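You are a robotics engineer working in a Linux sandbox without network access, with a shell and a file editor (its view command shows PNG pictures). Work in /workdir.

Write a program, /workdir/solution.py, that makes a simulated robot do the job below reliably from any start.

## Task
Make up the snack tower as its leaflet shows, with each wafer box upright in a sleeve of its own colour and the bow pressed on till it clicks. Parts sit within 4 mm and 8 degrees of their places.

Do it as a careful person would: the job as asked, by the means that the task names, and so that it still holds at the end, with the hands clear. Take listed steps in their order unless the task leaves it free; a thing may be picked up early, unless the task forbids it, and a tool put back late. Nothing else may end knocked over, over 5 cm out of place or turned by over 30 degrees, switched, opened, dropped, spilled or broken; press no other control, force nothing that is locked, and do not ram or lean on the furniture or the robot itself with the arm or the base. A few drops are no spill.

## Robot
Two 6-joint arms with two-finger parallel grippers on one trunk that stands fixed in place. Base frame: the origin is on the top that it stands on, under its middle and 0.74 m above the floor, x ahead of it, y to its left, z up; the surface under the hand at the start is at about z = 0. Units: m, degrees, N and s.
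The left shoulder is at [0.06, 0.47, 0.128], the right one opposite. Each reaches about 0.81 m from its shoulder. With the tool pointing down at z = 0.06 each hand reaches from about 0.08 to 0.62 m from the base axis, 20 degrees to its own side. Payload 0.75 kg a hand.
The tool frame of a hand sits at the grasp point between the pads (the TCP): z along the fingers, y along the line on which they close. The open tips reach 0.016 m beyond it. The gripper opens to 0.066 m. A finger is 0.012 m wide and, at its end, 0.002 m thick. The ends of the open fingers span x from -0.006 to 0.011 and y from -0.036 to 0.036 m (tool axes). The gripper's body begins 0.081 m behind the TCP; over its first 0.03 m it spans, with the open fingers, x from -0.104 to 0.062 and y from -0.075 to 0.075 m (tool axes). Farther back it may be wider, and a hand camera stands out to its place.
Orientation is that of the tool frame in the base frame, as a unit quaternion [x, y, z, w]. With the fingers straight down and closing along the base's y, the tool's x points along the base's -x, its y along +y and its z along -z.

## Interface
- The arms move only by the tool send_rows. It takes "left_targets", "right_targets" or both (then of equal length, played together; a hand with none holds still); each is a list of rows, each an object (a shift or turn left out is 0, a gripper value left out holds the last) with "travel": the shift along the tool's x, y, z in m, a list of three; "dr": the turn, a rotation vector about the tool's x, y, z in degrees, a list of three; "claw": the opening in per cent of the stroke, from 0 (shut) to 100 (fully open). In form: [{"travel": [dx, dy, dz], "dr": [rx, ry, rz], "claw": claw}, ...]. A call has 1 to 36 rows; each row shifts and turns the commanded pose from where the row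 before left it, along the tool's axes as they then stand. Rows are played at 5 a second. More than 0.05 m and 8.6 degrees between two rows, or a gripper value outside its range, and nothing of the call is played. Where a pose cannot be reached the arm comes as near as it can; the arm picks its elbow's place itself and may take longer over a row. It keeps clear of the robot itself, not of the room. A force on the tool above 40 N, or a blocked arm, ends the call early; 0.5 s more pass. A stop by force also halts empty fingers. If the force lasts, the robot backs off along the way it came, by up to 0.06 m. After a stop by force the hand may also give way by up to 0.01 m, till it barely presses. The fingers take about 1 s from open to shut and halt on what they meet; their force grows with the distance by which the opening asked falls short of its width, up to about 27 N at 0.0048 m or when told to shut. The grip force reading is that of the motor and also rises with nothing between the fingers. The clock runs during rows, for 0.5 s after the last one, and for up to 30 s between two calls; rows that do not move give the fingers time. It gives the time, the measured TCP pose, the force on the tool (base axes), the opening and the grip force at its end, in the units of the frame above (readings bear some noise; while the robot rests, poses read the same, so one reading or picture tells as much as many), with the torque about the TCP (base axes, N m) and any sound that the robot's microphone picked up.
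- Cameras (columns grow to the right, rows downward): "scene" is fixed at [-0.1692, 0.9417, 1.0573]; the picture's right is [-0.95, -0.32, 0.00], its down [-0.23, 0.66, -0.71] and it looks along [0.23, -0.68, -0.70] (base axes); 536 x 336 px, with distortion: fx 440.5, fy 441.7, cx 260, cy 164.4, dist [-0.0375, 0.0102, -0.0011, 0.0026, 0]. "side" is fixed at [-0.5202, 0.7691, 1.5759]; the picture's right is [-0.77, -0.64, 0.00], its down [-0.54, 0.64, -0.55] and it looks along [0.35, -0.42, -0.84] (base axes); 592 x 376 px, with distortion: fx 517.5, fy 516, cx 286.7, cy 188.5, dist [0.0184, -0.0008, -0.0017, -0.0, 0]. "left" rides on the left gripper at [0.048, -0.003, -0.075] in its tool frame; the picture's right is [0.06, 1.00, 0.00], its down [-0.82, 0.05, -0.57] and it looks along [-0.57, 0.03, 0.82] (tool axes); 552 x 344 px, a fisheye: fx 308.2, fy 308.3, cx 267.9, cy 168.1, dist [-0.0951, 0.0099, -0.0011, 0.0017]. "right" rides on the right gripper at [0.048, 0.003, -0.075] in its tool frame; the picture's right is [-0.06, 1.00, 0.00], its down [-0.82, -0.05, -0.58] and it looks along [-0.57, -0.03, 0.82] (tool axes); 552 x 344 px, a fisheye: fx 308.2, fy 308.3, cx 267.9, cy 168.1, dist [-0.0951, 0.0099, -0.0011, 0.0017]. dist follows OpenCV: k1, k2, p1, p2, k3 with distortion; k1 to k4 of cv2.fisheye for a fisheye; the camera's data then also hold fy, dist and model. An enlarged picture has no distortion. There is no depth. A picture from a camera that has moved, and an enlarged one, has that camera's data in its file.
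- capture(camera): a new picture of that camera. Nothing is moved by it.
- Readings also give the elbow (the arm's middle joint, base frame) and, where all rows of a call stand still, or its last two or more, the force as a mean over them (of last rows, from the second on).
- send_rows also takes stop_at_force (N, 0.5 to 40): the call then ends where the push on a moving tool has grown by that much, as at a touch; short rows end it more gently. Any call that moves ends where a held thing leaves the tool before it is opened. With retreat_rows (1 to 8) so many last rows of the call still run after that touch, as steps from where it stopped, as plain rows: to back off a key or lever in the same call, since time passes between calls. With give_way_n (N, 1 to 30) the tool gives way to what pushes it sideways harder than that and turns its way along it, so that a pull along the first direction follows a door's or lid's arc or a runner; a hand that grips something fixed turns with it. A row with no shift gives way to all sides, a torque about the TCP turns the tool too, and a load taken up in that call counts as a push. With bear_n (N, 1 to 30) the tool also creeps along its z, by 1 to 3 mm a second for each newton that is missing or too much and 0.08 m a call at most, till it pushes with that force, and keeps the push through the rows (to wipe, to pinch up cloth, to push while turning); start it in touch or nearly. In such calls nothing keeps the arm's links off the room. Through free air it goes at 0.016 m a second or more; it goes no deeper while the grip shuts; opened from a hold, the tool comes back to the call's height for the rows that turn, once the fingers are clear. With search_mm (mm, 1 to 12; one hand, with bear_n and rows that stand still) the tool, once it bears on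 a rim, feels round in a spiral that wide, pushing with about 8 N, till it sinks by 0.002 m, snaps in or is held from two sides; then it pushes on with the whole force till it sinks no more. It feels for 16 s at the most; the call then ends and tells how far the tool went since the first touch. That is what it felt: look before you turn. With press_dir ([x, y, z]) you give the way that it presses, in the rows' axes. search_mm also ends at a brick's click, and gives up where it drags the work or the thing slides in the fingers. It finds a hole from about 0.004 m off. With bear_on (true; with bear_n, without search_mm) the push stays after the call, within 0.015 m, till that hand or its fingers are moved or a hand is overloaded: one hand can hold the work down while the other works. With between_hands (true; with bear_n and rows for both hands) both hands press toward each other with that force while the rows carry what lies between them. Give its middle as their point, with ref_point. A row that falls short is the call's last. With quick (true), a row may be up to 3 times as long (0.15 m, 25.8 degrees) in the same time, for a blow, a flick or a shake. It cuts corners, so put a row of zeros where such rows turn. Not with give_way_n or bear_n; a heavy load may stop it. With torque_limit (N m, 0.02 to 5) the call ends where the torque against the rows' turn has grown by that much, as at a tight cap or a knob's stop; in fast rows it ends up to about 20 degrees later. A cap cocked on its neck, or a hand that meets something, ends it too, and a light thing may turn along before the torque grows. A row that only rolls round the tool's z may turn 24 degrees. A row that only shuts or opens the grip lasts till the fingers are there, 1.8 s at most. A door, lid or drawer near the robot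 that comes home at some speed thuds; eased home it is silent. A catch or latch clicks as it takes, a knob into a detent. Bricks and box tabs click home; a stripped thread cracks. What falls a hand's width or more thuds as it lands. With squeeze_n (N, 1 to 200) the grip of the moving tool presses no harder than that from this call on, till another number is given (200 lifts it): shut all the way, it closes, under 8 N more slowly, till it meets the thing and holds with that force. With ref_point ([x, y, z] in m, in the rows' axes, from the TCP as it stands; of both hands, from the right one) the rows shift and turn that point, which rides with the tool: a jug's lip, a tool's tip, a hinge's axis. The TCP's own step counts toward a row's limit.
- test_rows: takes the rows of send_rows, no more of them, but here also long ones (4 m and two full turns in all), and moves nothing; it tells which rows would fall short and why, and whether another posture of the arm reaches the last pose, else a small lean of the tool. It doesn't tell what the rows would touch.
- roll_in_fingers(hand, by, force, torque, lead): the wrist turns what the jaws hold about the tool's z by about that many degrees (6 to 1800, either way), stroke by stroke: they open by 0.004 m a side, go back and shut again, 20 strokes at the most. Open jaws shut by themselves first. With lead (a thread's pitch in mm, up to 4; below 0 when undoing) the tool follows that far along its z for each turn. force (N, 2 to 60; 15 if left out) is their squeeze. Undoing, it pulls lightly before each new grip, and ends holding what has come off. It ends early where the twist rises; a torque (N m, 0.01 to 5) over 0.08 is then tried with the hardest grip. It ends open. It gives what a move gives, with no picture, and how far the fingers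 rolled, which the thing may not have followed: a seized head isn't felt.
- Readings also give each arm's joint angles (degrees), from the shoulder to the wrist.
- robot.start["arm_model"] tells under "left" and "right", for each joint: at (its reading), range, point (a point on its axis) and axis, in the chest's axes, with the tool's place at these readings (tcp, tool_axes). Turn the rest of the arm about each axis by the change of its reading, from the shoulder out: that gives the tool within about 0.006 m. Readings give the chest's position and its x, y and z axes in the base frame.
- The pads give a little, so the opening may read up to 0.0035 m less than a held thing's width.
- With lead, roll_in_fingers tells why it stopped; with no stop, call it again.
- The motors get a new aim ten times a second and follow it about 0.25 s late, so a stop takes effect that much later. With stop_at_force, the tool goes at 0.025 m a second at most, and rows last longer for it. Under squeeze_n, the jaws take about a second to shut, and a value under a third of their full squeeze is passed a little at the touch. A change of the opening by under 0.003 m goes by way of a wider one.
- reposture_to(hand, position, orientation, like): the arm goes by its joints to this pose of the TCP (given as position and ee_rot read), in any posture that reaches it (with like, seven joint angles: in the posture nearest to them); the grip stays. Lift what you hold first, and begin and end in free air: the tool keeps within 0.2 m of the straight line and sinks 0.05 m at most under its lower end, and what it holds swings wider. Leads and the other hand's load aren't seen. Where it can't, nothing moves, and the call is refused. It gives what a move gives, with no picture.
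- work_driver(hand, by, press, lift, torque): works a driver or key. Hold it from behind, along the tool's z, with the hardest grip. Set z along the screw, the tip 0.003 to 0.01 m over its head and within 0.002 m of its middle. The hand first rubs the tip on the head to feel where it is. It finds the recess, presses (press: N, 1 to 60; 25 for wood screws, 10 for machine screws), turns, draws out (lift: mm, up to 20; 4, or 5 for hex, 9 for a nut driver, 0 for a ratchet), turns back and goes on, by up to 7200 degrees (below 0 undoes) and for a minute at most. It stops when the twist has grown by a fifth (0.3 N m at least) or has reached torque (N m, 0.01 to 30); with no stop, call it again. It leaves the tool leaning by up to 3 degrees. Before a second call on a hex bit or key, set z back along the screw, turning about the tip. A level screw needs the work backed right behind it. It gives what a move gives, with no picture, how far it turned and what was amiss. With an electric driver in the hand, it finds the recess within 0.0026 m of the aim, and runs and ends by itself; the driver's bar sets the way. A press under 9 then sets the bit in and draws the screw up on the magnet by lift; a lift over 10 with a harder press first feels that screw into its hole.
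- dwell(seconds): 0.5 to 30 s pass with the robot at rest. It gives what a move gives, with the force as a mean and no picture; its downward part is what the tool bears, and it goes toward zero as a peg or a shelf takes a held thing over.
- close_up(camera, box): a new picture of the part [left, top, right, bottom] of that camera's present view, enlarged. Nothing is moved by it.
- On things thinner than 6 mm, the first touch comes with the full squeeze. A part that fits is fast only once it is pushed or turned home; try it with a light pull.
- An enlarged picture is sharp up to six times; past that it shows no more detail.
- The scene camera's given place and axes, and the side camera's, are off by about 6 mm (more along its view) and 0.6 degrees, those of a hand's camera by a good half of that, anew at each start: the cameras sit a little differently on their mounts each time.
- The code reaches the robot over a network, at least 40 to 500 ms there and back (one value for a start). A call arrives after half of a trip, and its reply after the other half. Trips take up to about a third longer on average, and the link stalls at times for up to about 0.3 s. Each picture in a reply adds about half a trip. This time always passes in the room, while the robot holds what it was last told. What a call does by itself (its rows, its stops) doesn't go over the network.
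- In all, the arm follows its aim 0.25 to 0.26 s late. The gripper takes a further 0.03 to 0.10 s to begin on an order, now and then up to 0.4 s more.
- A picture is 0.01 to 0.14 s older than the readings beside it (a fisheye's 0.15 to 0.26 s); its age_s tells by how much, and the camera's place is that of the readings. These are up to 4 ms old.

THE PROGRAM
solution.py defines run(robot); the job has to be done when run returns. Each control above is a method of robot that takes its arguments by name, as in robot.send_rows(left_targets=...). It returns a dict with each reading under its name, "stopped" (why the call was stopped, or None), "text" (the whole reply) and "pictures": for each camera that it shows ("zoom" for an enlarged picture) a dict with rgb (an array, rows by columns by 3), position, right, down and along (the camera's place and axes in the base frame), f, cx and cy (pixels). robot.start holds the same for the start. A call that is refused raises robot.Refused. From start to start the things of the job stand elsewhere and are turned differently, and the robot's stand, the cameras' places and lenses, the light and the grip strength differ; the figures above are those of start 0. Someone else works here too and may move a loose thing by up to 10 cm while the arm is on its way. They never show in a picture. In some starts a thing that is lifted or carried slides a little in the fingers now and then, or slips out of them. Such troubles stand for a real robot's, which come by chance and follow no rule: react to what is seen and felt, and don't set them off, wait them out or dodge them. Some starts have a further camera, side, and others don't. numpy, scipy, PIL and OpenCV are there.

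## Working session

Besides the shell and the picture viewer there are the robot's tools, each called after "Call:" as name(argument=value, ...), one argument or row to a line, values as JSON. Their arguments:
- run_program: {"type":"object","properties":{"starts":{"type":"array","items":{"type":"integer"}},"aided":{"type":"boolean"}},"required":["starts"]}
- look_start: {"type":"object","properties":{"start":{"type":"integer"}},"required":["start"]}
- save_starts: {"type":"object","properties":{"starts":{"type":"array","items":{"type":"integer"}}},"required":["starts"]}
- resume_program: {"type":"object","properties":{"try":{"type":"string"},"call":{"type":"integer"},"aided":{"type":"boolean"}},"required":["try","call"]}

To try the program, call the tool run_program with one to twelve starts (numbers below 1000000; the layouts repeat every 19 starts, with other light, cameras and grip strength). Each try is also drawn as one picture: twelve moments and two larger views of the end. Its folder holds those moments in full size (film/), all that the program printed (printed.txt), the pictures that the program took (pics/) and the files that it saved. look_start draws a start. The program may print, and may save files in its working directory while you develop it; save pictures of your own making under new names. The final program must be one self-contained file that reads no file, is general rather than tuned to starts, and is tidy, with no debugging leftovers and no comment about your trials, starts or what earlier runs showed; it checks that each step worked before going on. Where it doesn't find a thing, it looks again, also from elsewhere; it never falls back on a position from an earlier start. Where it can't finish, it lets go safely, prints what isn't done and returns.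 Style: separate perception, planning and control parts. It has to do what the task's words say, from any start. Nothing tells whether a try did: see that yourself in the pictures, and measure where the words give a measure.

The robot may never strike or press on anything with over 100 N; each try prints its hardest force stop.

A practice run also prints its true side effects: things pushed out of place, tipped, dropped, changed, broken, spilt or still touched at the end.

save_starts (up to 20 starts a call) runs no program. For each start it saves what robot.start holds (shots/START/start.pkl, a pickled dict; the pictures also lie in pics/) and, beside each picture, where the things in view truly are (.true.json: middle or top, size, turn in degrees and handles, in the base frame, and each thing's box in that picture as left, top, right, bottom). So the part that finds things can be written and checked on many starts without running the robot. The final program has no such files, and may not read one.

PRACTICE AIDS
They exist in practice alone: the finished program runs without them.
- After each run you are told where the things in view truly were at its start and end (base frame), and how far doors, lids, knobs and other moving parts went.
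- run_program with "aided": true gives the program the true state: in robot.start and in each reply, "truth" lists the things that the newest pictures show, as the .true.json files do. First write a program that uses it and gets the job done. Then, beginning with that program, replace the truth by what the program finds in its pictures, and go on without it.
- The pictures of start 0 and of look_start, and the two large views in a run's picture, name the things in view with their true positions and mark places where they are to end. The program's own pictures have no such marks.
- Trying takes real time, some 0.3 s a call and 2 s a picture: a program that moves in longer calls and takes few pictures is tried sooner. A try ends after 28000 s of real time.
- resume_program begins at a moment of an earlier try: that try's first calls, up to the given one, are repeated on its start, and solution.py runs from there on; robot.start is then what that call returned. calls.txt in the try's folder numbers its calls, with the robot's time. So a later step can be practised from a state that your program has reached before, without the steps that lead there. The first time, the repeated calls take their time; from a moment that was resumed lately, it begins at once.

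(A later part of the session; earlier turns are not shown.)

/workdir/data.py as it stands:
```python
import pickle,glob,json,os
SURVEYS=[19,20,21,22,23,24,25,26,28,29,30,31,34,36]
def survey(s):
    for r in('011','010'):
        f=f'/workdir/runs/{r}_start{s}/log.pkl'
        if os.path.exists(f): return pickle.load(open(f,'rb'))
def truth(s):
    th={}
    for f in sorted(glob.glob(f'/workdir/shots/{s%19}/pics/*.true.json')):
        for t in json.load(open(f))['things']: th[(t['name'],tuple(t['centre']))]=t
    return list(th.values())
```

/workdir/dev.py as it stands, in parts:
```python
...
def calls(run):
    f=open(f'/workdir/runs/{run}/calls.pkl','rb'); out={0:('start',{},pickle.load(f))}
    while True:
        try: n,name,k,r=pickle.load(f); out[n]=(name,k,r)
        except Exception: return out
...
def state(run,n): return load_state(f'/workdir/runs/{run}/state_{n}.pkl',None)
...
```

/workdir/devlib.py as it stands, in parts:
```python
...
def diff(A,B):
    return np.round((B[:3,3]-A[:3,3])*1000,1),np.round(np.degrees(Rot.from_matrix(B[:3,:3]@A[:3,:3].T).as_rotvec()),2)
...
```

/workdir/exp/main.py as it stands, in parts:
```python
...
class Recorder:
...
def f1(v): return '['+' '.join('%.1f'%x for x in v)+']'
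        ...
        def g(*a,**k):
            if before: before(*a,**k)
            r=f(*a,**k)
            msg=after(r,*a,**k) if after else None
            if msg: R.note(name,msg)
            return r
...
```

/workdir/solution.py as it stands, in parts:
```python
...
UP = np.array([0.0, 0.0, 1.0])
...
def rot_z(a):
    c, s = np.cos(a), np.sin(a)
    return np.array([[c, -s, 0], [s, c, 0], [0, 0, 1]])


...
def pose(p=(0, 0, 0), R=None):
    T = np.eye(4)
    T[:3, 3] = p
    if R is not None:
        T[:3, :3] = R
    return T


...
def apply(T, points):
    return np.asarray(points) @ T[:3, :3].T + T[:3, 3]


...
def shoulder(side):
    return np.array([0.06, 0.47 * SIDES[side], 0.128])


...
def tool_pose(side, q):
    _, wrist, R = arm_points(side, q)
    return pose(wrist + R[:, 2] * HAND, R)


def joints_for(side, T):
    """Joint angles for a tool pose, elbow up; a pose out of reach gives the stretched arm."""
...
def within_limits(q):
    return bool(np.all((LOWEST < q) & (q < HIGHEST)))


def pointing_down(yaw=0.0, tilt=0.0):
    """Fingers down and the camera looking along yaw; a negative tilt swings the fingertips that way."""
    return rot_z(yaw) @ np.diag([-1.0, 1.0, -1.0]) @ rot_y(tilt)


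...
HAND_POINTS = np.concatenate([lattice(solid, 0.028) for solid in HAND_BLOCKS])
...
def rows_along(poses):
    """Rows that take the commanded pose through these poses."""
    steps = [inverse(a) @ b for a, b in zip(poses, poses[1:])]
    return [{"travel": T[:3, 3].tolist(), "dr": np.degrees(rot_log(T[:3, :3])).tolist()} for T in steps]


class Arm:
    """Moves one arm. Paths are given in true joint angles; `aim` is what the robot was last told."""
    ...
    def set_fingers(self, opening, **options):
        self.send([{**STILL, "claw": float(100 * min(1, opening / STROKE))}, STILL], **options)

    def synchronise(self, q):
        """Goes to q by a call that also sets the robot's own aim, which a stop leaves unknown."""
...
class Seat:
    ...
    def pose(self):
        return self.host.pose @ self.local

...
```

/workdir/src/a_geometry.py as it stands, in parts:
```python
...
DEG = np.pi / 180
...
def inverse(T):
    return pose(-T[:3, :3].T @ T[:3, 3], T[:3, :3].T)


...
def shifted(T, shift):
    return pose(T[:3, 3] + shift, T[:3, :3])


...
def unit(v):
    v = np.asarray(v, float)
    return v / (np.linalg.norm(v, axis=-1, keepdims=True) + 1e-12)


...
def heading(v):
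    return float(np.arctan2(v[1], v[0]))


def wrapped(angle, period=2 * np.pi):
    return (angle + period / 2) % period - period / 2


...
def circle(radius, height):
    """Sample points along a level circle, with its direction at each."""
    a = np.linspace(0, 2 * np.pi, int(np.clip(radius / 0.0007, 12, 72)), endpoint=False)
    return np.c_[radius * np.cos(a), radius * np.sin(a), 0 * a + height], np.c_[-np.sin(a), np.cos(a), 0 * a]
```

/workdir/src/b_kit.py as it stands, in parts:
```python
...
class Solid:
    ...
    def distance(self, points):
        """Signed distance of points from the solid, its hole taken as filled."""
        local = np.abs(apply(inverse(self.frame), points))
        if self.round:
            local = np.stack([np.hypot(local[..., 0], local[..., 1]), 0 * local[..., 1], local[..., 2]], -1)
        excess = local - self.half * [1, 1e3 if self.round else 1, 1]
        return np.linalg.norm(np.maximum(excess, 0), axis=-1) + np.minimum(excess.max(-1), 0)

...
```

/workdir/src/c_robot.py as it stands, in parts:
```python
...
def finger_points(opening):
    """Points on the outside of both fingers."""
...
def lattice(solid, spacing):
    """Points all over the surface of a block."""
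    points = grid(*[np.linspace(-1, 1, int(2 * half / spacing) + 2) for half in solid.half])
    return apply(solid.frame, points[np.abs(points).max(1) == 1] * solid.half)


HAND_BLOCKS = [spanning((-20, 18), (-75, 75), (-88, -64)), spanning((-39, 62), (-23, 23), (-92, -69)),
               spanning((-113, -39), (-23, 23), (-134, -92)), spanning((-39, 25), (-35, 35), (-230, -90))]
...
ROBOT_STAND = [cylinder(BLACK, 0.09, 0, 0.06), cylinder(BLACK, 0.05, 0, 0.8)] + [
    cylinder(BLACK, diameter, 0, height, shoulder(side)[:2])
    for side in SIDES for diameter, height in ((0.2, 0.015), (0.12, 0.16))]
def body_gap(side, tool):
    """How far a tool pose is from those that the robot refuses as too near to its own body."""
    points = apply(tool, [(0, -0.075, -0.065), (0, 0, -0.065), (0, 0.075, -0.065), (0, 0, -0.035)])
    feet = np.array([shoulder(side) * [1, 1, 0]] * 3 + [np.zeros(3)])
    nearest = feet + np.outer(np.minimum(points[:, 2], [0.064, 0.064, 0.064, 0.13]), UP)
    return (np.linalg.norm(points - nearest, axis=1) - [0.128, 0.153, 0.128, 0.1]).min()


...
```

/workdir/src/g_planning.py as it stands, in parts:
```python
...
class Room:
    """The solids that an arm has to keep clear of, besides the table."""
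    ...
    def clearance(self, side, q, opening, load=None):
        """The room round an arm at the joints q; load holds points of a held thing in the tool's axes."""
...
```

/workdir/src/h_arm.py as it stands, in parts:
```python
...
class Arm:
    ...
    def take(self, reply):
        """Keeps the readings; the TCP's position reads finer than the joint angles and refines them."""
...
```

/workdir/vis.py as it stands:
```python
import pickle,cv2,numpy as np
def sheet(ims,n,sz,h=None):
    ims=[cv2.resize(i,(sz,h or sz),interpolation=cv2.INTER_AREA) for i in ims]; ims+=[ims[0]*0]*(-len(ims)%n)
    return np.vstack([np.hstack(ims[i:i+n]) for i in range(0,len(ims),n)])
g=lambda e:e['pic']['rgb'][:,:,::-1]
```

```bash
cd /workdir; cat > exp/body.py <<'EOF'
import pickle
def run(robot):
    rng=np.random.default_rng(2); out=[]; side='right'
    arm=Arm(robot,side,set())
    arm.synchronise(joints_for(side,pose([.25,-.3,.25],pointing_down())))
    arm.set_fingers(.038)
    while len(out)<450:
        mast=len(out)>=340
        if len(out)==280: arm.set_fingers(.066)
        c=np.zeros(3) if mast else shoulder(side)*[1,1,0]
        a=rng.uniform(-1.9,.2) if mast else rng.uniform(-.3,1.9); out_dir=rot_z(a)[:,0]
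        R=pointing_down(rng.uniform(-np.pi,np.pi),rng.uniform(-.8,.8)*rng.choice([.3,.5,1]))
        z=rng.uniform(.02,.2) if mast else rng.uniform(.015,.11)
        line=[pose(c+out_dir*r+UP*z,R) for r in np.arange(.245,.02 if mast else .06,-.008)][:28]
        qs=[joints_for(side,T) for T in line]
        if not within_limits(qs[0]) or np.abs(np.diff(qs,axis=0)).max()>.5 or apply(line[0],HAND_POINTS)[:,2].min()<.01: continue
        path=[tool_pose(side,x) for x in np.linspace(arm.aim,qs[0],7)]+line[1:]
        try: r=robot.test_rows(right_targets=rows_along(path))
        except robot.Refused as e: r={'text':'REFUSED '+str(e)}
        out.append((path,arm.opening,r['text']))
    pickle.dump((out,robot.start['arm_model']),open('body.pkl','wb'))
EOF
cat src/[a-i]_*.py exp/body.py > solution.py
```

```text
(no output)
```

Call:
run_program(
  starts=[4],
)

```text
start 4: the program ran to its end; ended at 126 s after 453 calls; force stops 0; side effects: none; picture: runs/019_start4/film.png
truly, at the start (base frame, m): tower base middle [0.188, -0.007, 0.073], turned -103.0 degrees; wafer box middle [0.257, 0.269, 0.057], turned -155.0 degrees; wafer box middle [0.351, -0.008, 0.057], turned 99.0 degrees; wafer box middle [0.162, 0.157, 0.057], turned 80.0 degrees; wafer box middle [0.338, 0.22, 0.057], turned 58.0 degrees; wafer box middle [0.396, -0.117, 0.057], turned -154.0 degrees; wafer box middle [0.446, 0.175, 0.057], turned 79.0 degrees; upper tier middle [0.364, -0.26, 0.046], turned -90.0 degrees; sweet tube middle [0.078, -0.18, 0.038], turned 117.0 degrees; sweet tube middle [0.076, -0.269, 0.038], turned -66.0 degrees; sweet tube middle [0.415, -0.066, 0.047], turned -68.0 degrees; sweet tube middle [0.118, -0.359, 0.038], turned -166.0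 degrees; ribbon bow middle [0.267, 0.155, 0.033], turned 12.0 degrees; tower kit board middle [0.309, -0.035, 0.011], turned -90.0 degrees; tower leaflet middle [0.579, -0.026, 0.133], turned -91.0 degrees; yellow duster middle [0.365, 0.435, 0.014]
truly, at the end (base frame, m): tower base middle [0.188, -0.007, 0.073], turned -103.0 degrees; wafer box middle [0.257, 0.269, 0.057], turned -155.0 degrees; wafer box middle [0.351, -0.008, 0.057], turned 99.0 degrees; wafer box middle [0.162, 0.157, 0.057], turned 80.0 degrees; wafer box middle [0.338, 0.22, 0.057], turned 58.0 degrees; wafer box middle [0.396, -0.117, 0.057], turned -154.0 degrees; wafer box middle [0.446, 0.175, 0.057], turned 79.0 degrees; upper tier middle [0.364, -0.26, 0.046], turned -90.0 degrees; sweet tube middle [0.078, -0.18, 0.038], turned 117.0 degrees; sweet tube middle [0.076, -0.269, 0.038], turned -66.0 degrees; sweet tube middle [0.415, -0.066, 0.047], turned -68.0 degrees; sweet tube middle [0.118, -0.359, 0.038], turned -166.0 degrees; ribbon bow middle [0.267, 0.155, 0.033], turned 12.0 degrees; tower kit board middle [0.309, -0.035, 0.011], turned -90.0 degrees; red dishcloth middle [0.398, -0.514, 0.019]; yellow duster middle [0.365, 0.435, 0.014]
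```

```bash
cd /workdir; export OMP_NUM_THREADS=1 OPENBLAS_NUM_THREADS=1; python3 - <<'EOF'
exec(open('dev.py').read())
import re
D,model=pickle.load(open('runs/019_start4/body.pkl','rb'))
for i in (0,1,2,3,4,5,300,345,350): print(D[i][2][:330]); 
from collections import Counter
print(Counter(re.sub(r'[-\d.]+,? ?','',(re.search(r'\(row \d+: ([^;]*)',t) or [0,t[:40]])[1]) for _,_,t in D))
EOF
```

```text
right hand would fall short: row 19, 20, 21, 22, 23, 24, 25, 26, 27, 28, 29 (row 19: the arm would meet the robot's body; short by 0.006 m and 0.0 degrees; no clear posture reaches the last pose from here)
right hand would fall short: row 18, 19, 20, 21, 22, 23, 24, 25, 26, 27, 28, 29 (row 18: the arm would meet the robot's body; short by 0.005 m and 0.0 degrees; no clear posture reaches the last pose from here)
right hand would fall short: row 20, 21, 22, 23, 24, 25, 26, 27, 28, 29 (row 20: the arm would meet the robot's body; short by 0.003 m and 0.0 degrees; no clear posture reaches the last pose from here)
right hand would fall short: row 21, 22, 23, 24, 25, 26, 27, 28, 29 (row 21: the arm would meet the robot's body; short by 0.007 m and 0.0 degrees; no clear posture reaches the last pose from here)
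right hand would fall short: row 18, 19, 20, 21, 22, 23, 24, 25, 26, 27, 28, 29 (row 18: the arm would meet the robot's body; short by 0.012 m and 0.0 degrees; no clear posture reaches the last pose from here)
right hand would fall short: row 22, 23, 24, 25, 26, 27, 28, 29 (row 22: the arm would meet the robot's body; short by 0.008 m and 0.0 degrees; no clear posture reaches the last pose from here)
right hand would fall short: row 17, 18, 19, 20, 21, 22, 23, 24, 25, 26, 27, 28, 29 (row 17: the arm would meet the robot's body; short by 0.005 m and 0.0 degrees; no clear posture reaches the last pose from here)
right hand would fall short: row 25, 26, 27, 28, 29, 30, 31, 32, 33 (row 25: the arm would meet the robot's body; short by 0.009 m and 0.0 degrees; no clear posture reaches the last pose from here)
right hand would fall short: row 27, 28, 29, 30, 31, 32, 33 (row 27: the arm would meet the robot's body; short by 0.009 m and 0.0 degrees; no clear posture reaches the last pose from here)
Counter({"the arm would meet the robot's body": 443, 'every row is in reach': 7})
```

```bash
cd /workdir; export OMP_NUM_THREADS=1 OPENBLAS_NUM_THREADS=1; cat > t_body.py <<'EOF'
exec(open('dev.py').read())
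import re
D,model=pickle.load(open('runs/019_start4/body.pkl','rb'))
B=[]
for i,(path,op,t) in enumerate(D):
    m=re.search(r'\(row (\d+): [^;]*; short by ([\d.]+) m and ([\d.]+)',t)
    if not m: continue
    k,s=int(m[1]),float(m[2])
    if k<8 or float(m[3])>.5: continue
    T=shifted(path[k],unit(path[k-1][:3,3]-path[k][:3,3])*s); B.append((T,i>=340,op))
print(len(B))
Tb=np.array([b[0] for b in B if not b[1]]); Tm=np.array([b[0] for b in B if b[1]]); ops=np.array([b[2] for b in B if not b[1]])
def dist(Ts,pts,c,h):
    P=np.einsum('nij,kj->nki',Ts[:,:3,:3],pts)+Ts[:,None,:3,3]-c
    return np.sqrt(P[...,0]**2+P[...,1]**2+np.maximum(P[...,2]-h,0)**2)
sh=shoulder('right')*[1,1,0]
def parts(x,Ts,c=sh,h=None,dr=0):
    h=x[0] if h is None else h
    f=dist(Ts,np.linspace([0,0,x[1]],[0,0,-.065],9),c,h).min(1)-x[2]
    b=dist(Ts,np.linspace([x[9],0,x[3]],[x[9],0,-.2],9),c,h).min(1)-x[4]
    r=dist(Ts,np.linspace([0,-x[5],x[6]],[0,x[5],x[6]],9),c,h).min(1)-x[7]
    return np.array([f,b,r])-dr
if __name__=='__main__':
    x0=np.array([.064,.0,.122,-.065,.153,.075,-.065,.128,0,0])
    s=least_squares(lambda x:np.r_[parts(x,Tb).min(0),1e-3*(x-x0)],x0,loss='soft_l1',f_scale=.001,x_scale=.01); x=s.x; print(f1(x*1e3))
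    e=parts(x,Tb); print(np.percentile(e.min(0)*1e3,[0,2,10,25,50,75,90,98,100]),np.bincount(e.argmin(0)))
    for i in np.argsort(-np.abs(e.min(0)))[:25]:
        T=Tb[i]; loc=inverse(T)@np.r_[sh+UP*.06,1]; print(f1(e[:,i]*1e3),'z%.0f op%.0f'%(T[2,3]*1e3,ops[i]*1e3),'base in tool',f1(loc[:3]*1e3),f1(joints_for('right',T)/DEG))
EOF
python3 t_body.py
```

```text
441
[26.2 -9.4 144.8 -47.1 172.5 12.0 -51.1 132.8 0.0 -2.0]
[-24.01 -21.34 -13.24  -6.36   0.01   5.48  11.33  21.34  51.43] [ 20 318]
[81.1 51.4 91.3] z30 op38 base in tool [-205.8 -60.3 -107.4] [58.3 -18.5 153.9 15.7 26.5 146.5]
[70.9 41.5 77.1] z22 op38 base in tool [-168.1 -119.8 -99.6] [55.9 -16.7 154.4 26.8 30.8 114.4]
[58.9 29.0 68.7] z84 op38 base in tool [-170.9 -67.3 -104.5] [75.2 -42.9 162.4 42.2 38.0 109.3]
[-2.2 -24.0 14.8] z20 op38 base in tool [140.8 3.9 -46.6] [61.5 -28.5 160.3 0.1 45.3 -1.7]
[25.8 23.5 58.0] z97 op66 base in tool [52.4 130.5 61.9] [68.2 -23.7 142.5 -14.8 78.7 -36.2]
[-12.5 -23.4 16.0] z26 op38 base in tool [133.5 14.8 -5.2] [1.3 -18.9 153.4 -1.3 58.1 -4.1]
[49.7 23.2 52.4] z22 op38 base in tool [97.9 -158.2 -91.8] [60.6 -16.5 157.1 -42.3 40.8 109.3]
[-8.4 -22.9 16.0] z66 op38 base in tool [126.8 15.9 -18.3] [58.0 -49.4 160.2 2.2 58.6 -10.9]
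[49.6 22.7 51.5] z26 op66 base in tool [-4.9 192.3 -50.3] [57.0 -0.4 148.6 -42.9 62.4 -32.0]
[-17.2 -22.5 17.6] z38 op38 base in tool [122.8 16.3 16.5] [64.3 -18.1 150.8 -1.7 65.1 -4.1]
[28.5 22.2 55.4] z104 op66 base in tool [6.9 149.9 43.6] [75.8 -32.6 145.9 16.6 74.7 -119.7]
[-18.5 -22.2 17.2] z105 op38 base in tool [-76.0 -61.1 31.1] [16.8 -60.1 155.5 9.8 79.7 115.7]
[-3.9 -22.0 16.4] z57 op66 base in tool [132.3 17.0 -31.3] [-6.3 -46.7 161.3 2.6 53.6 -11.6]
[-15.1 -21.6 18.8] z58 op38 base in tool [121.0 -10.8 11.1] [85.7 -33.0 154.2 0.5 65.0 4.1]
[-21.3 -12.2 30.5] z106 op38 base in tool [50.5 -12.0 78.5] [45.0 -29.1 146.0 1.8 90.6 3.5]
[27.8 21.0 54.1] z98 op66 base in tool [9.0 -151.3 40.1] [90.0 -34.4 146.6 8.7 70.5 70.4]
[-20.2 -20.7 18.3] z105 op38 base in tool [86.0 38.1 33.3] [-6.5 -61.4 155.4 4.9 79.4 -36.9]
[20.6 20.4 57.0] z80 op66 base in tool [98.5 -92.5 68.1] [43.3 -15.6 140.6 10.4 78.3 20.3]
[-10.2 -20.4 18.9] z23 op38 base in tool [136.0 -17.4 -0.8] [45.9 -15.3 151.8 1.7 58.9 4.3]
[-1.3 -19.7 17.4] z18 op66 base in tool [-123.3 -80.0 -18.5] [64.3 -17.0 153.7 -6.3 53.5 157.1]
[-3.5 -19.2 18.6] z51 op66 base in tool [133.4 29.1 -22.0] [-3.2 -38.7 158.6 1.6 54.7 -15.0]
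[27.7 18.8 51.5] z74 op66 base in tool [77.1 140.9 25.4] [28.6 -26.8 146.9 -7.1 65.0 -49.2]
[29.3 18.3 50.7] z66 op66 base in tool [-41.7 159.2 23.0] [-36.7 -19.4 145.7 18.1 67.7 -135.8]
[-17.9 -16.1 25.7] z104 op38 base in tool [91.9 -1.7 44.2] [44.4 -52.9 153.0 0.0 79.9 1.1]
[-2.4 -17.6 19.2] z90 op38 base in tool [120.8 43.3 -17.1] [-29.2 -61.6 160.9 17.2 65.7 -50.4]
```

```bash
cd /workdir; export OMP_NUM_THREADS=1 OPENBLAS_NUM_THREADS=1; cat > t2.py <<'EOF'
exec(open('t_body.py').read().split("if __name__")[0])
e=np.array([body_gap('right',T) for T in Tb]); print('old',np.percentile(e*1e3,[0,2,10,25,50,75,90,98,100]))
def gaps(x,Ts=Tb):
    S=x[1:].reshape(-1,4); pts=np.r_[S[:,:3],S[:,:3]*[1,-1,1]]; return dist(Ts,pts,sh,x[0])-np.r_[S[:,3],S[:,3]]
rng=np.random.default_rng(0)
for K in (2,3,4,5):
    best=None
    for it in range(14):
        S=np.c_[rng.normal(size=K)*.03,rng.uniform(0,.08,K),rng.uniform(-.13,.01,K),rng.uniform(.1,.14,K)]
        if it%2 and K>2: S[:K-1]=prev[1:].reshape(-1,4)
        x0=np.r_[rng.uniform(.04,.13) if not(it%2 and K>2) else prev[0],S.ravel()]
        s=least_squares(lambda x:np.r_[gaps(x).min(1),1e-2*(x-x0)],x0,loss='soft_l1',f_scale=.001,x_scale=.01,max_nfev=60)
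        if best is None or s.cost<best.cost: best=s
    prev=x=best.x; g=gaps(x); print(K,'h%.0f'%(x[0]*1e3),[f1(r*1e3) for r in x[1:].reshape(-1,4)],np.bincount(g.argmin(1)%K),np.percentile(g.min(1)*1e3,[0,2,10,25,50,75,90,98,100]))
EOF
python3 t2.py
```

```text
441
old [-42.22 -35.56 -26.01 -17.06  -6.25   2.92  11.82  24.93  65.09]
2 h23 ['[-0.9 20.7 -24.9 150.2]', '[-7.7 8.4 -134.0 199.8]'] [296  42] [-20.59 -14.4   -8.95  -4.68   0.04   4.3   10.07  15.39  25.68]
3 h21 ['[26.8 42.6 -15.0 118.6]', '[-3.6 19.3 -13.8 145.1]', '[-9.0 16.0 -115.3 190.4]'] [ 86 179  73] [-22.36 -14.44  -8.1   -3.98   0.03   4.13   9.33  15.46  29.09]
4 h21 ['[-8.3 15.9 -120.4 192.0]', '[-12.2 27.4 -36.9 143.3]', '[-4.4 20.8 -0.2 135.7]', '[21.9 40.2 -15.1 122.9]'] [ 52  69 106 111] [-23.34 -15.9   -6.91  -3.44  -0.13   4.11  10.06  16.75  29.01]
5 h21 ['[-8.3 16.3 -120.5 191.9]', '[-12.8 28.3 -37.4 142.6]', '[-4.5 20.6 -0.5 135.9]', '[22.2 40.4 -14.6 122.4]', '[3.7 42.7 -63.8 137.1]'] [ 51  68 105 114] [-23.42 -15.77  -6.97  -3.36  -0.09   4.09  10.07  16.88  28.95]
```

```bash
cd /workdir; export OMP_NUM_THREADS=1 OPENBLAS_NUM_THREADS=1; cat > t2.py <<'EOF'
exec(open('t_body.py').read().split("if __name__")[0])
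rows=[]
for T,op in zip(Tb,ops):
    p=T[:3,3]-sh; a=heading(p); r=rot_z(a)[:,0]; t=rot_z(a)[:,1]; q=joints_for('right',T)
    if T[2,2]<-.975: rows.append((a/DEG,np.hypot(*p[:2])*1e3,p[2]*1e3,np.arcsin(T[:3,2]@r)/DEG,np.arcsin(T[:3,2]@t)/DEG,wrapped(heading(T[:3,0])-a-np.pi)/DEG,op*1e3))
rows=np.array(rows); print(len(rows),'az r z leanout leant yaw op')
# small picture: radius vs azimuth / yaw / z
im=np.full((420,1500,3),255,np.uint8)
for k,(col,lo,hi) in enumerate(((0,-20,110),(2,10,115),(5,-180,180))):
    for r in rows:
        rr=r[1]-0.065*1e3*np.sin(r[3]*DEG)*.6
        cv2.circle(im,(int(k*500+20+460*(r[col]-lo)/(hi-lo)),int(400-(rr-80)*3.5)),4,(int(255*(r[2]-15)/95),0,int(255-255*(r[2]-15)/95)),-1 if r[6]<50 else 1)
    for y in range(80,200,20): cv2.putText(im,str(y),(k*500,int(400-(y-80)*3.5)),0,.4,(0,0,0))
cv2.imwrite('v/m.png',im)
EOF
python3 t2.py
```

```text
441
200 az r z leanout leant yaw op
```

View /workdir/v/m.png

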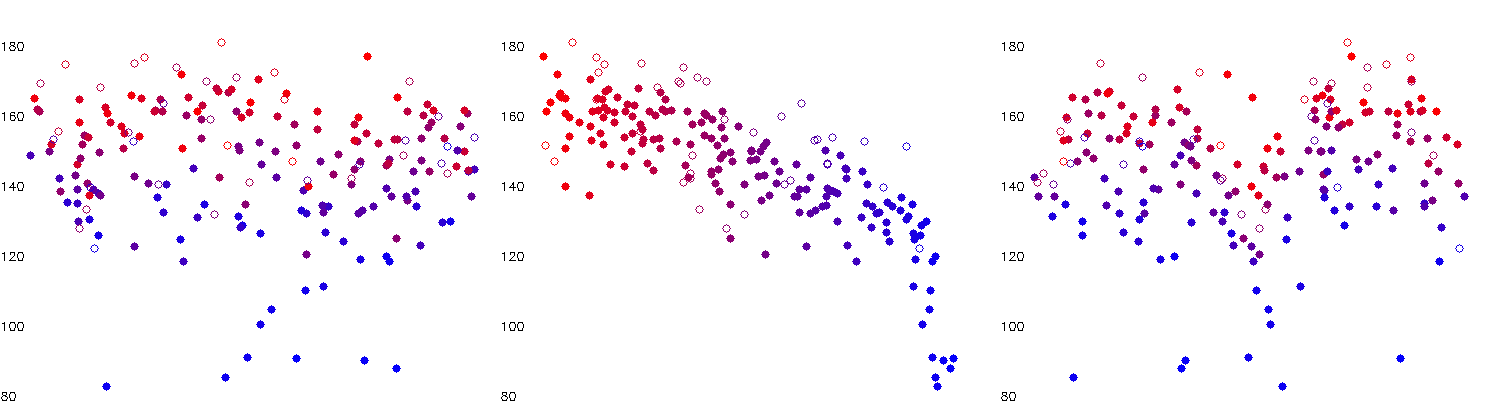

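```bash
cd /workdir; export OMP_NUM_THREADS=1 OPENBLAS_NUM_THREADS=1; cat > t2.py <<'EOF'
exec(open('t_body.py').read().split("if __name__")[0])
im=np.full((600,1600,3),255,np.uint8)
dense=np.concatenate([lattice(s,.01) for s in HAND_BLOCKS])
for T,op in zip(Tb,ops):
    for P,col in ((dense,(255,150,0)),(finger_points(op),(0,0,255))):
        p=apply(T,P)-sh; r=np.hypot(p[:,0],p[:,1])
        for a,z in zip(r,p[:,2]): cv2.circle(im,(int(a*3000),int(590-z*3000)),0,col)
        for x,y,z in p:
            if z<.07: cv2.circle(im,(int(1000+x*2500),int(480-y*2500)),0,col)
for k in range(0,220,20): cv2.putText(im,str(k),(k*3,598),0,.4,(0,0,0)); cv2.putText(im,str(k),(0,590-k*3),0,.4,(0,0,0))
cv2.circle(im,(1000,480),250,(0,160,0))
cv2.imwrite('v/m.png',im)
EOF
python3 t2.py
```

```text
441
```

View /workdir/v/m.png

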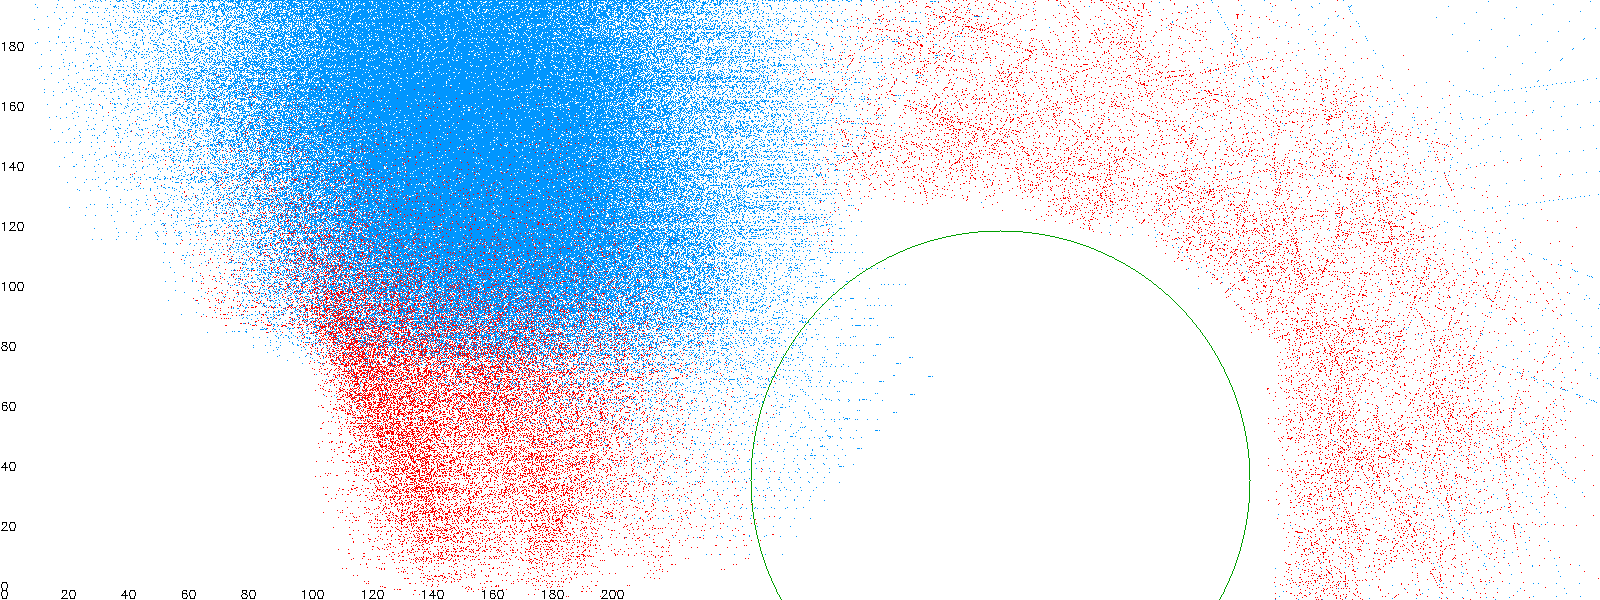

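```bash
cd /workdir; export OMP_NUM_THREADS=1 OPENBLAS_NUM_THREADS=1; cat > t2.py <<'EOF'
exec(open('t_body.py').read().split("if __name__")[0])
A=np.arange(8)*45*DEG; N=np.c_[np.cos(A),np.sin(A)]
def octd(P,ax,ad,h):
    side=(P[...,:2]@N.T-np.tile([ax,ad],4)).max(-1); top=P[...,2]-h
    return np.where((side>0)&(top>0),np.hypot(side,top),np.maximum(side,top))
def world(Ts,pts): return np.einsum('nij,nkj->nki',Ts[:,:3,:3],pts)+Ts[:,None,:3,3]
def fpts(ops,x):
    xa,xb,xc,xd,t0,t1,zt=x; s=np.linspace(0,1,14); z=zt+(-.06-zt)*s; lo=xa+(xc-xa)*s; hi=xb+(xd-xb)*s; t=t0+(t1-t0)*s
    one=np.concatenate([np.c_[lo+u*(hi-lo),v*t,z] for u in(0,.5,1) for v in(0,1)])
    P=one[None]+ops[:,None,None]*[0,.5,0]; return np.concatenate([P,P*[1,-1,1]],1)
dense=np.concatenate([lattice(s,.012) for s in HAND_BLOCKS]); H=world(Tb,np.tile(dense,(len(Tb),1,1)))-sh; H=np.array([h[np.argsort(octd(h,.102,.102,.079))[:30]] for h in H])
def gaps(x): return np.array([octd(world(Tb,fpts(ops,x[4:]))-sh,*x[:3]).min(1),octd(H,*x[:3]).min(1)-x[3]])
x0=np.array([.11,.11,.085,0,-.001,.01,-.024,.024,.002,.032,.016])
for w in (1,.05):
    s=least_squares(lambda x:np.r_[gaps(x).min(0),w*(x-x0)],x0,loss='soft_l1',f_scale=.001,x_scale=.01); g=gaps(s.x)
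    print(f1(s.x*1e3),np.bincount(g.argmin(0)),np.percentile(g.min(0)*1e3,[0,2,10,25,50,75,90,98,100]))
for i in np.argsort(-np.abs(g.min(0)))[:8]: print(f1(g[:,i]*1e3),'z%.0f'%(Tb[i][2,3]*1e3),f1(joints_for('right',Tb[i])/DEG))
F=world(Tb,np.array([finger_points(o) for o in ops]))-sh
def g2(x): return np.array([octd(F,*x[:3]).min(1),octd(H,*x[:3]).min(1)-x[3]])
s=least_squares(lambda x:g2(x).min(0),x0[:4],loss='soft_l1',f_scale=.001,x_scale=.01); g=g2(s.x); print(f1(s.x*1e3),np.bincount(g.argmin(0)),np.percentile(g.min(0)*1e3,[0,2,10,25,50,75,90,98,100]))
# mast
r=Room([])
e=[]
for T in Tm:
    P=apply(T,np.r_[finger_points(.066),dense]); rr=np.hypot(P[:,0],P[:,1]); q=joints_for('right',T)
    e.append((r.clearance('right',q,.066)*1e3,rr.min()*1e3,P[rr.argmin(),2]*1e3,ROBOT_STAND[0].distance(P).min()*1e3,T[2,3]*1e3))
for v in sorted(e)[::-1][:104:5]: print(f1(v))
EOF
python3 t2.py
```

```text
441
[109.1 112.3 85.8 -4.0 -5.6 10.0 -30.0 26.6 2.1 32.0 17.4] [307  31] [-11.59  -9.42  -5.78  -2.44  -0.06   1.64   3.2    8.07  17.49]
[108.1 111.4 85.3 -3.5 -6.2 10.5 -31.0 28.4 3.1 32.6 18.0] [307  31] [-11.48  -9.47  -5.8   -2.44  -0.06   1.63   3.09   8.47  17.65]
[17.6 32.3] z58 [-7.6 -40.3 159.2 5.3 46.5 162.0]
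[27.9 14.8] z102 [10.0 -51.3 162.8 45.2 60.9 89.9]
[12.0 58.4] z80 [92.6 -44.1 155.1 -2.8 60.5 -163.0]
[-11.5 44.2] z61 [81.6 -24.8 149.7 2.9 69.9 9.1]
[11.3 35.5] z61 [28.1 -41.3 158.9 8.0 49.0 151.3]
[-10.8 42.1] z61 [69.7 -32.5 153.0 3.2 61.8 49.2]
[-10.3 -1.0] z21 [63.1 -23.6 157.8 14.9 43.9 -85.1]
[10.3 52.6] z76 [47.9 -45.0 156.7 4.2 56.0 161.9]
[108.9 113.2 87.7 -5.4] [305  33] [-11.44  -8.96  -5.69  -2.15   0.02   1.8    3.64   9.72  18.91]
[11.4 44.4 268.6 78.0 125.8]
[-2.8 48.5 109.0 6.8 30.0]
[-4.8 32.6 115.7 2.0 53.0]
[-5.8 27.2 105.3 2.0 30.5]
[-9.5 38.4 145.9 7.2 38.2]
[-12.6 20.4 108.2 9.7 53.1]
[-14.6 27.7 212.9 6.7 48.7]
[-16.2 18.2 119.4 24.5 31.6]
[-18.1 24.3 123.1 7.9 52.2]
[-20.4 29.8 175.6 14.4 80.2]
[-23.1 4.8 264.5 92.9 168.3]
[-24.4 3.2 259.5 92.6 168.1]
[-26.5 5.8 215.5 48.3 125.5]
[-27.1 5.9 116.8 16.1 37.0]
[-27.7 5.3 170.8 30.3 106.9]
[-28.9 3.7 196.5 80.5 88.5]
[-29.7 3.2 372.6 111.0 185.3]
[-31.3 1.9 232.7 70.2 145.0]
[-36.8 4.7 336.4 48.7 122.1]
[-45.5 2.1 199.4 38.5 114.4]
[-54.8 4.1 246.7 25.8 103.4]
```

```bash
cd /workdir; export OMP_NUM_THREADS=1 OPENBLAS_NUM_THREADS=1; cat > t3.py <<'EOF'
exec(open('t2.py').read().split("x0=np.array([.11")[0])
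F=world(Tb,np.array([finger_points(o) for o in ops]))-sh
d=octd(F,.109,.113,.088); k=d.argmin(1); g=d.min(1); gh=octd(H,.109,.113,.088).min(1)+.005
im=np.full((330,1600,3),255,np.uint8)
for i in range(len(Tb)):
    if gh[i]<g[i]: continue
    p=F[i,k[i]]; loc=finger_points(ops[i])[k[i]]; a=heading(p); inward=-Tb[i][:3,:3].T@np.r_[unit(p[:2]),0]
    for j,(v,lo,hi) in enumerate(((a/DEG,-40,120),(p[2],0,.1),(loc[2],-.065,.02),(heading(inward)/DEG,-180,180))):
        cv2.circle(im,(int(j*400+25+360*(v-lo)/(hi-lo)),int(165-g[i]*1e4)),3,(int(255*np.clip((loc[2]+.06)/.076,0,1)),0,int(255-255*np.clip((loc[2]+.06)/.076,0,1))),-1)
for j in range(4):
    for y in(-10,-5,0,5,10): cv2.putText(im,str(y),(j*400,165-y*10),0,.4,(0,0,0))
cv2.imwrite('v/m.png',im)
EOF
python3 t3.py
```

```text
441
```

View /workdir/v/m.png

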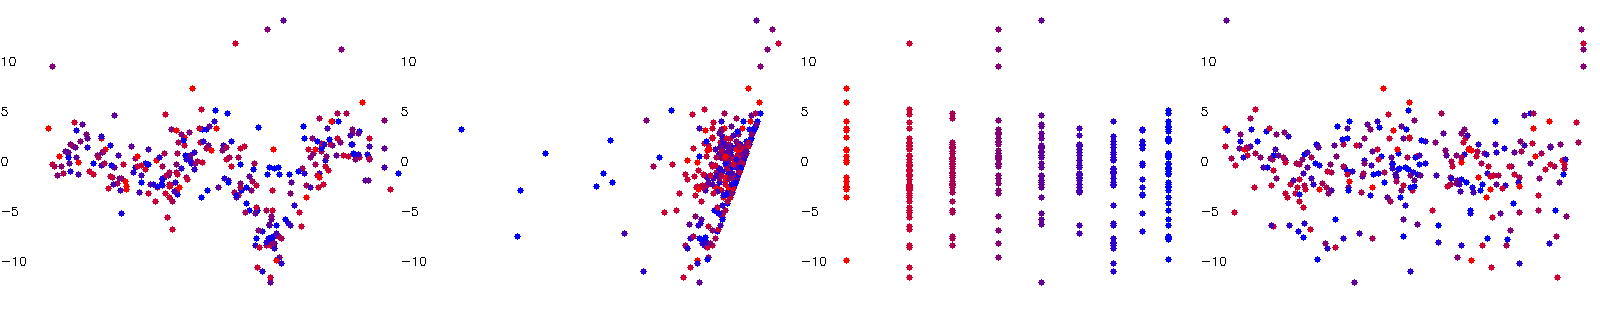

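```bash
cd /workdir; export OMP_NUM_THREADS=1 OPENBLAS_NUM_THREADS=1; cat > t3.py <<'EOF'
exec(open('t2.py').read().split("x0=np.array([.11")[0])
F=world(Tb,np.array([finger_points(o) for o in ops]))-sh
An=np.arange(-45,136,15)*DEG
def rad(P,x):
    side=np.hypot(P[...,0],P[...,1])-np.interp(np.arctan2(P[...,1],P[...,0]),An,x[2:]); top=P[...,2]-x[0]
    return np.where((side>0)&(top>0),np.hypot(side,top),np.maximum(side,top))
def g(x): return np.minimum(rad(F,x).min(1),rad(H,x).min(1)-x[1])
x0=np.r_[.088,-.005,np.full(len(An),.113)]
s=least_squares(lambda x:np.r_[g(x),.05*(x-x0)],x0,loss='soft_l1',f_scale=.001,x_scale=.01); print(f1(s.x[:2]*1e3),dict(zip(np.round(An/DEG).tolist(),np.round(s.x[2:]*1e3).tolist())),np.percentile(g(s.x)*1e3,[0,2,10,25,50,75,90,98,100]))
s=least_squares(lambda x:g(np.r_[x[:2],np.full(len(An),x[2])]),x0[:3],loss='soft_l1',f_scale=.001,x_scale=.01); x=s.x; print(f1(x*1e3),np.percentile(g(np.r_[x[:2],np.full(len(An),x[2])])*1e3,[0,2,10,25,50,75,90,98,100]))
C=calls('018_start42'); job=state('018_start42',486); a=job.arms['right']
for n in (491,545,594,695,696,697,698,699):
    a.take(C[n][2]); print(n,[round(1e3*rad(apply(shifted(tool_pose('right',a.read),-UP*dz),finger_points(.038))-sh,np.r_[x[:2],np.full(len(An),x[2])]).min(),1) for dz in(0,.009)])
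EOF
python3 t3.py
```

```text
441
[87.9 -4.7] {-45.0: 95.0, -30.0: 120.0, -15.0: 115.0, 0.0: 108.0, 15.0: 111.0, 30.0: 119.0, 45.0: 115.0, 60.0: 111.0, 75.0: 101.0, 90.0: 110.0, 105.0: 117.0, 120.0: 121.0, 135.0: 103.0} [-7.66 -4.17 -2.4  -1.42 -0.07  1.3   2.87  8.84 21.9 ]
[87.8 -5.1 113.0] [-9.9  -8.27 -5.43 -2.67 -0.18  2.7   4.53  9.82 18.63]
491 [np.float64(-0.5), np.float64(-1.6)]
545 [np.float64(-2.7), np.float64(-3.3)]
594 [np.float64(-2.2), np.float64(-2.2)]
695 [np.float64(-0.4), np.float64(-0.4)]
696 [np.float64(1.2), np.float64(1.2)]
697 [np.float64(1.4), np.float64(1.4)]
698 [np.float64(1.0), np.float64(1.0)]
699 [np.float64(0.9), np.float64(0.9)]
```

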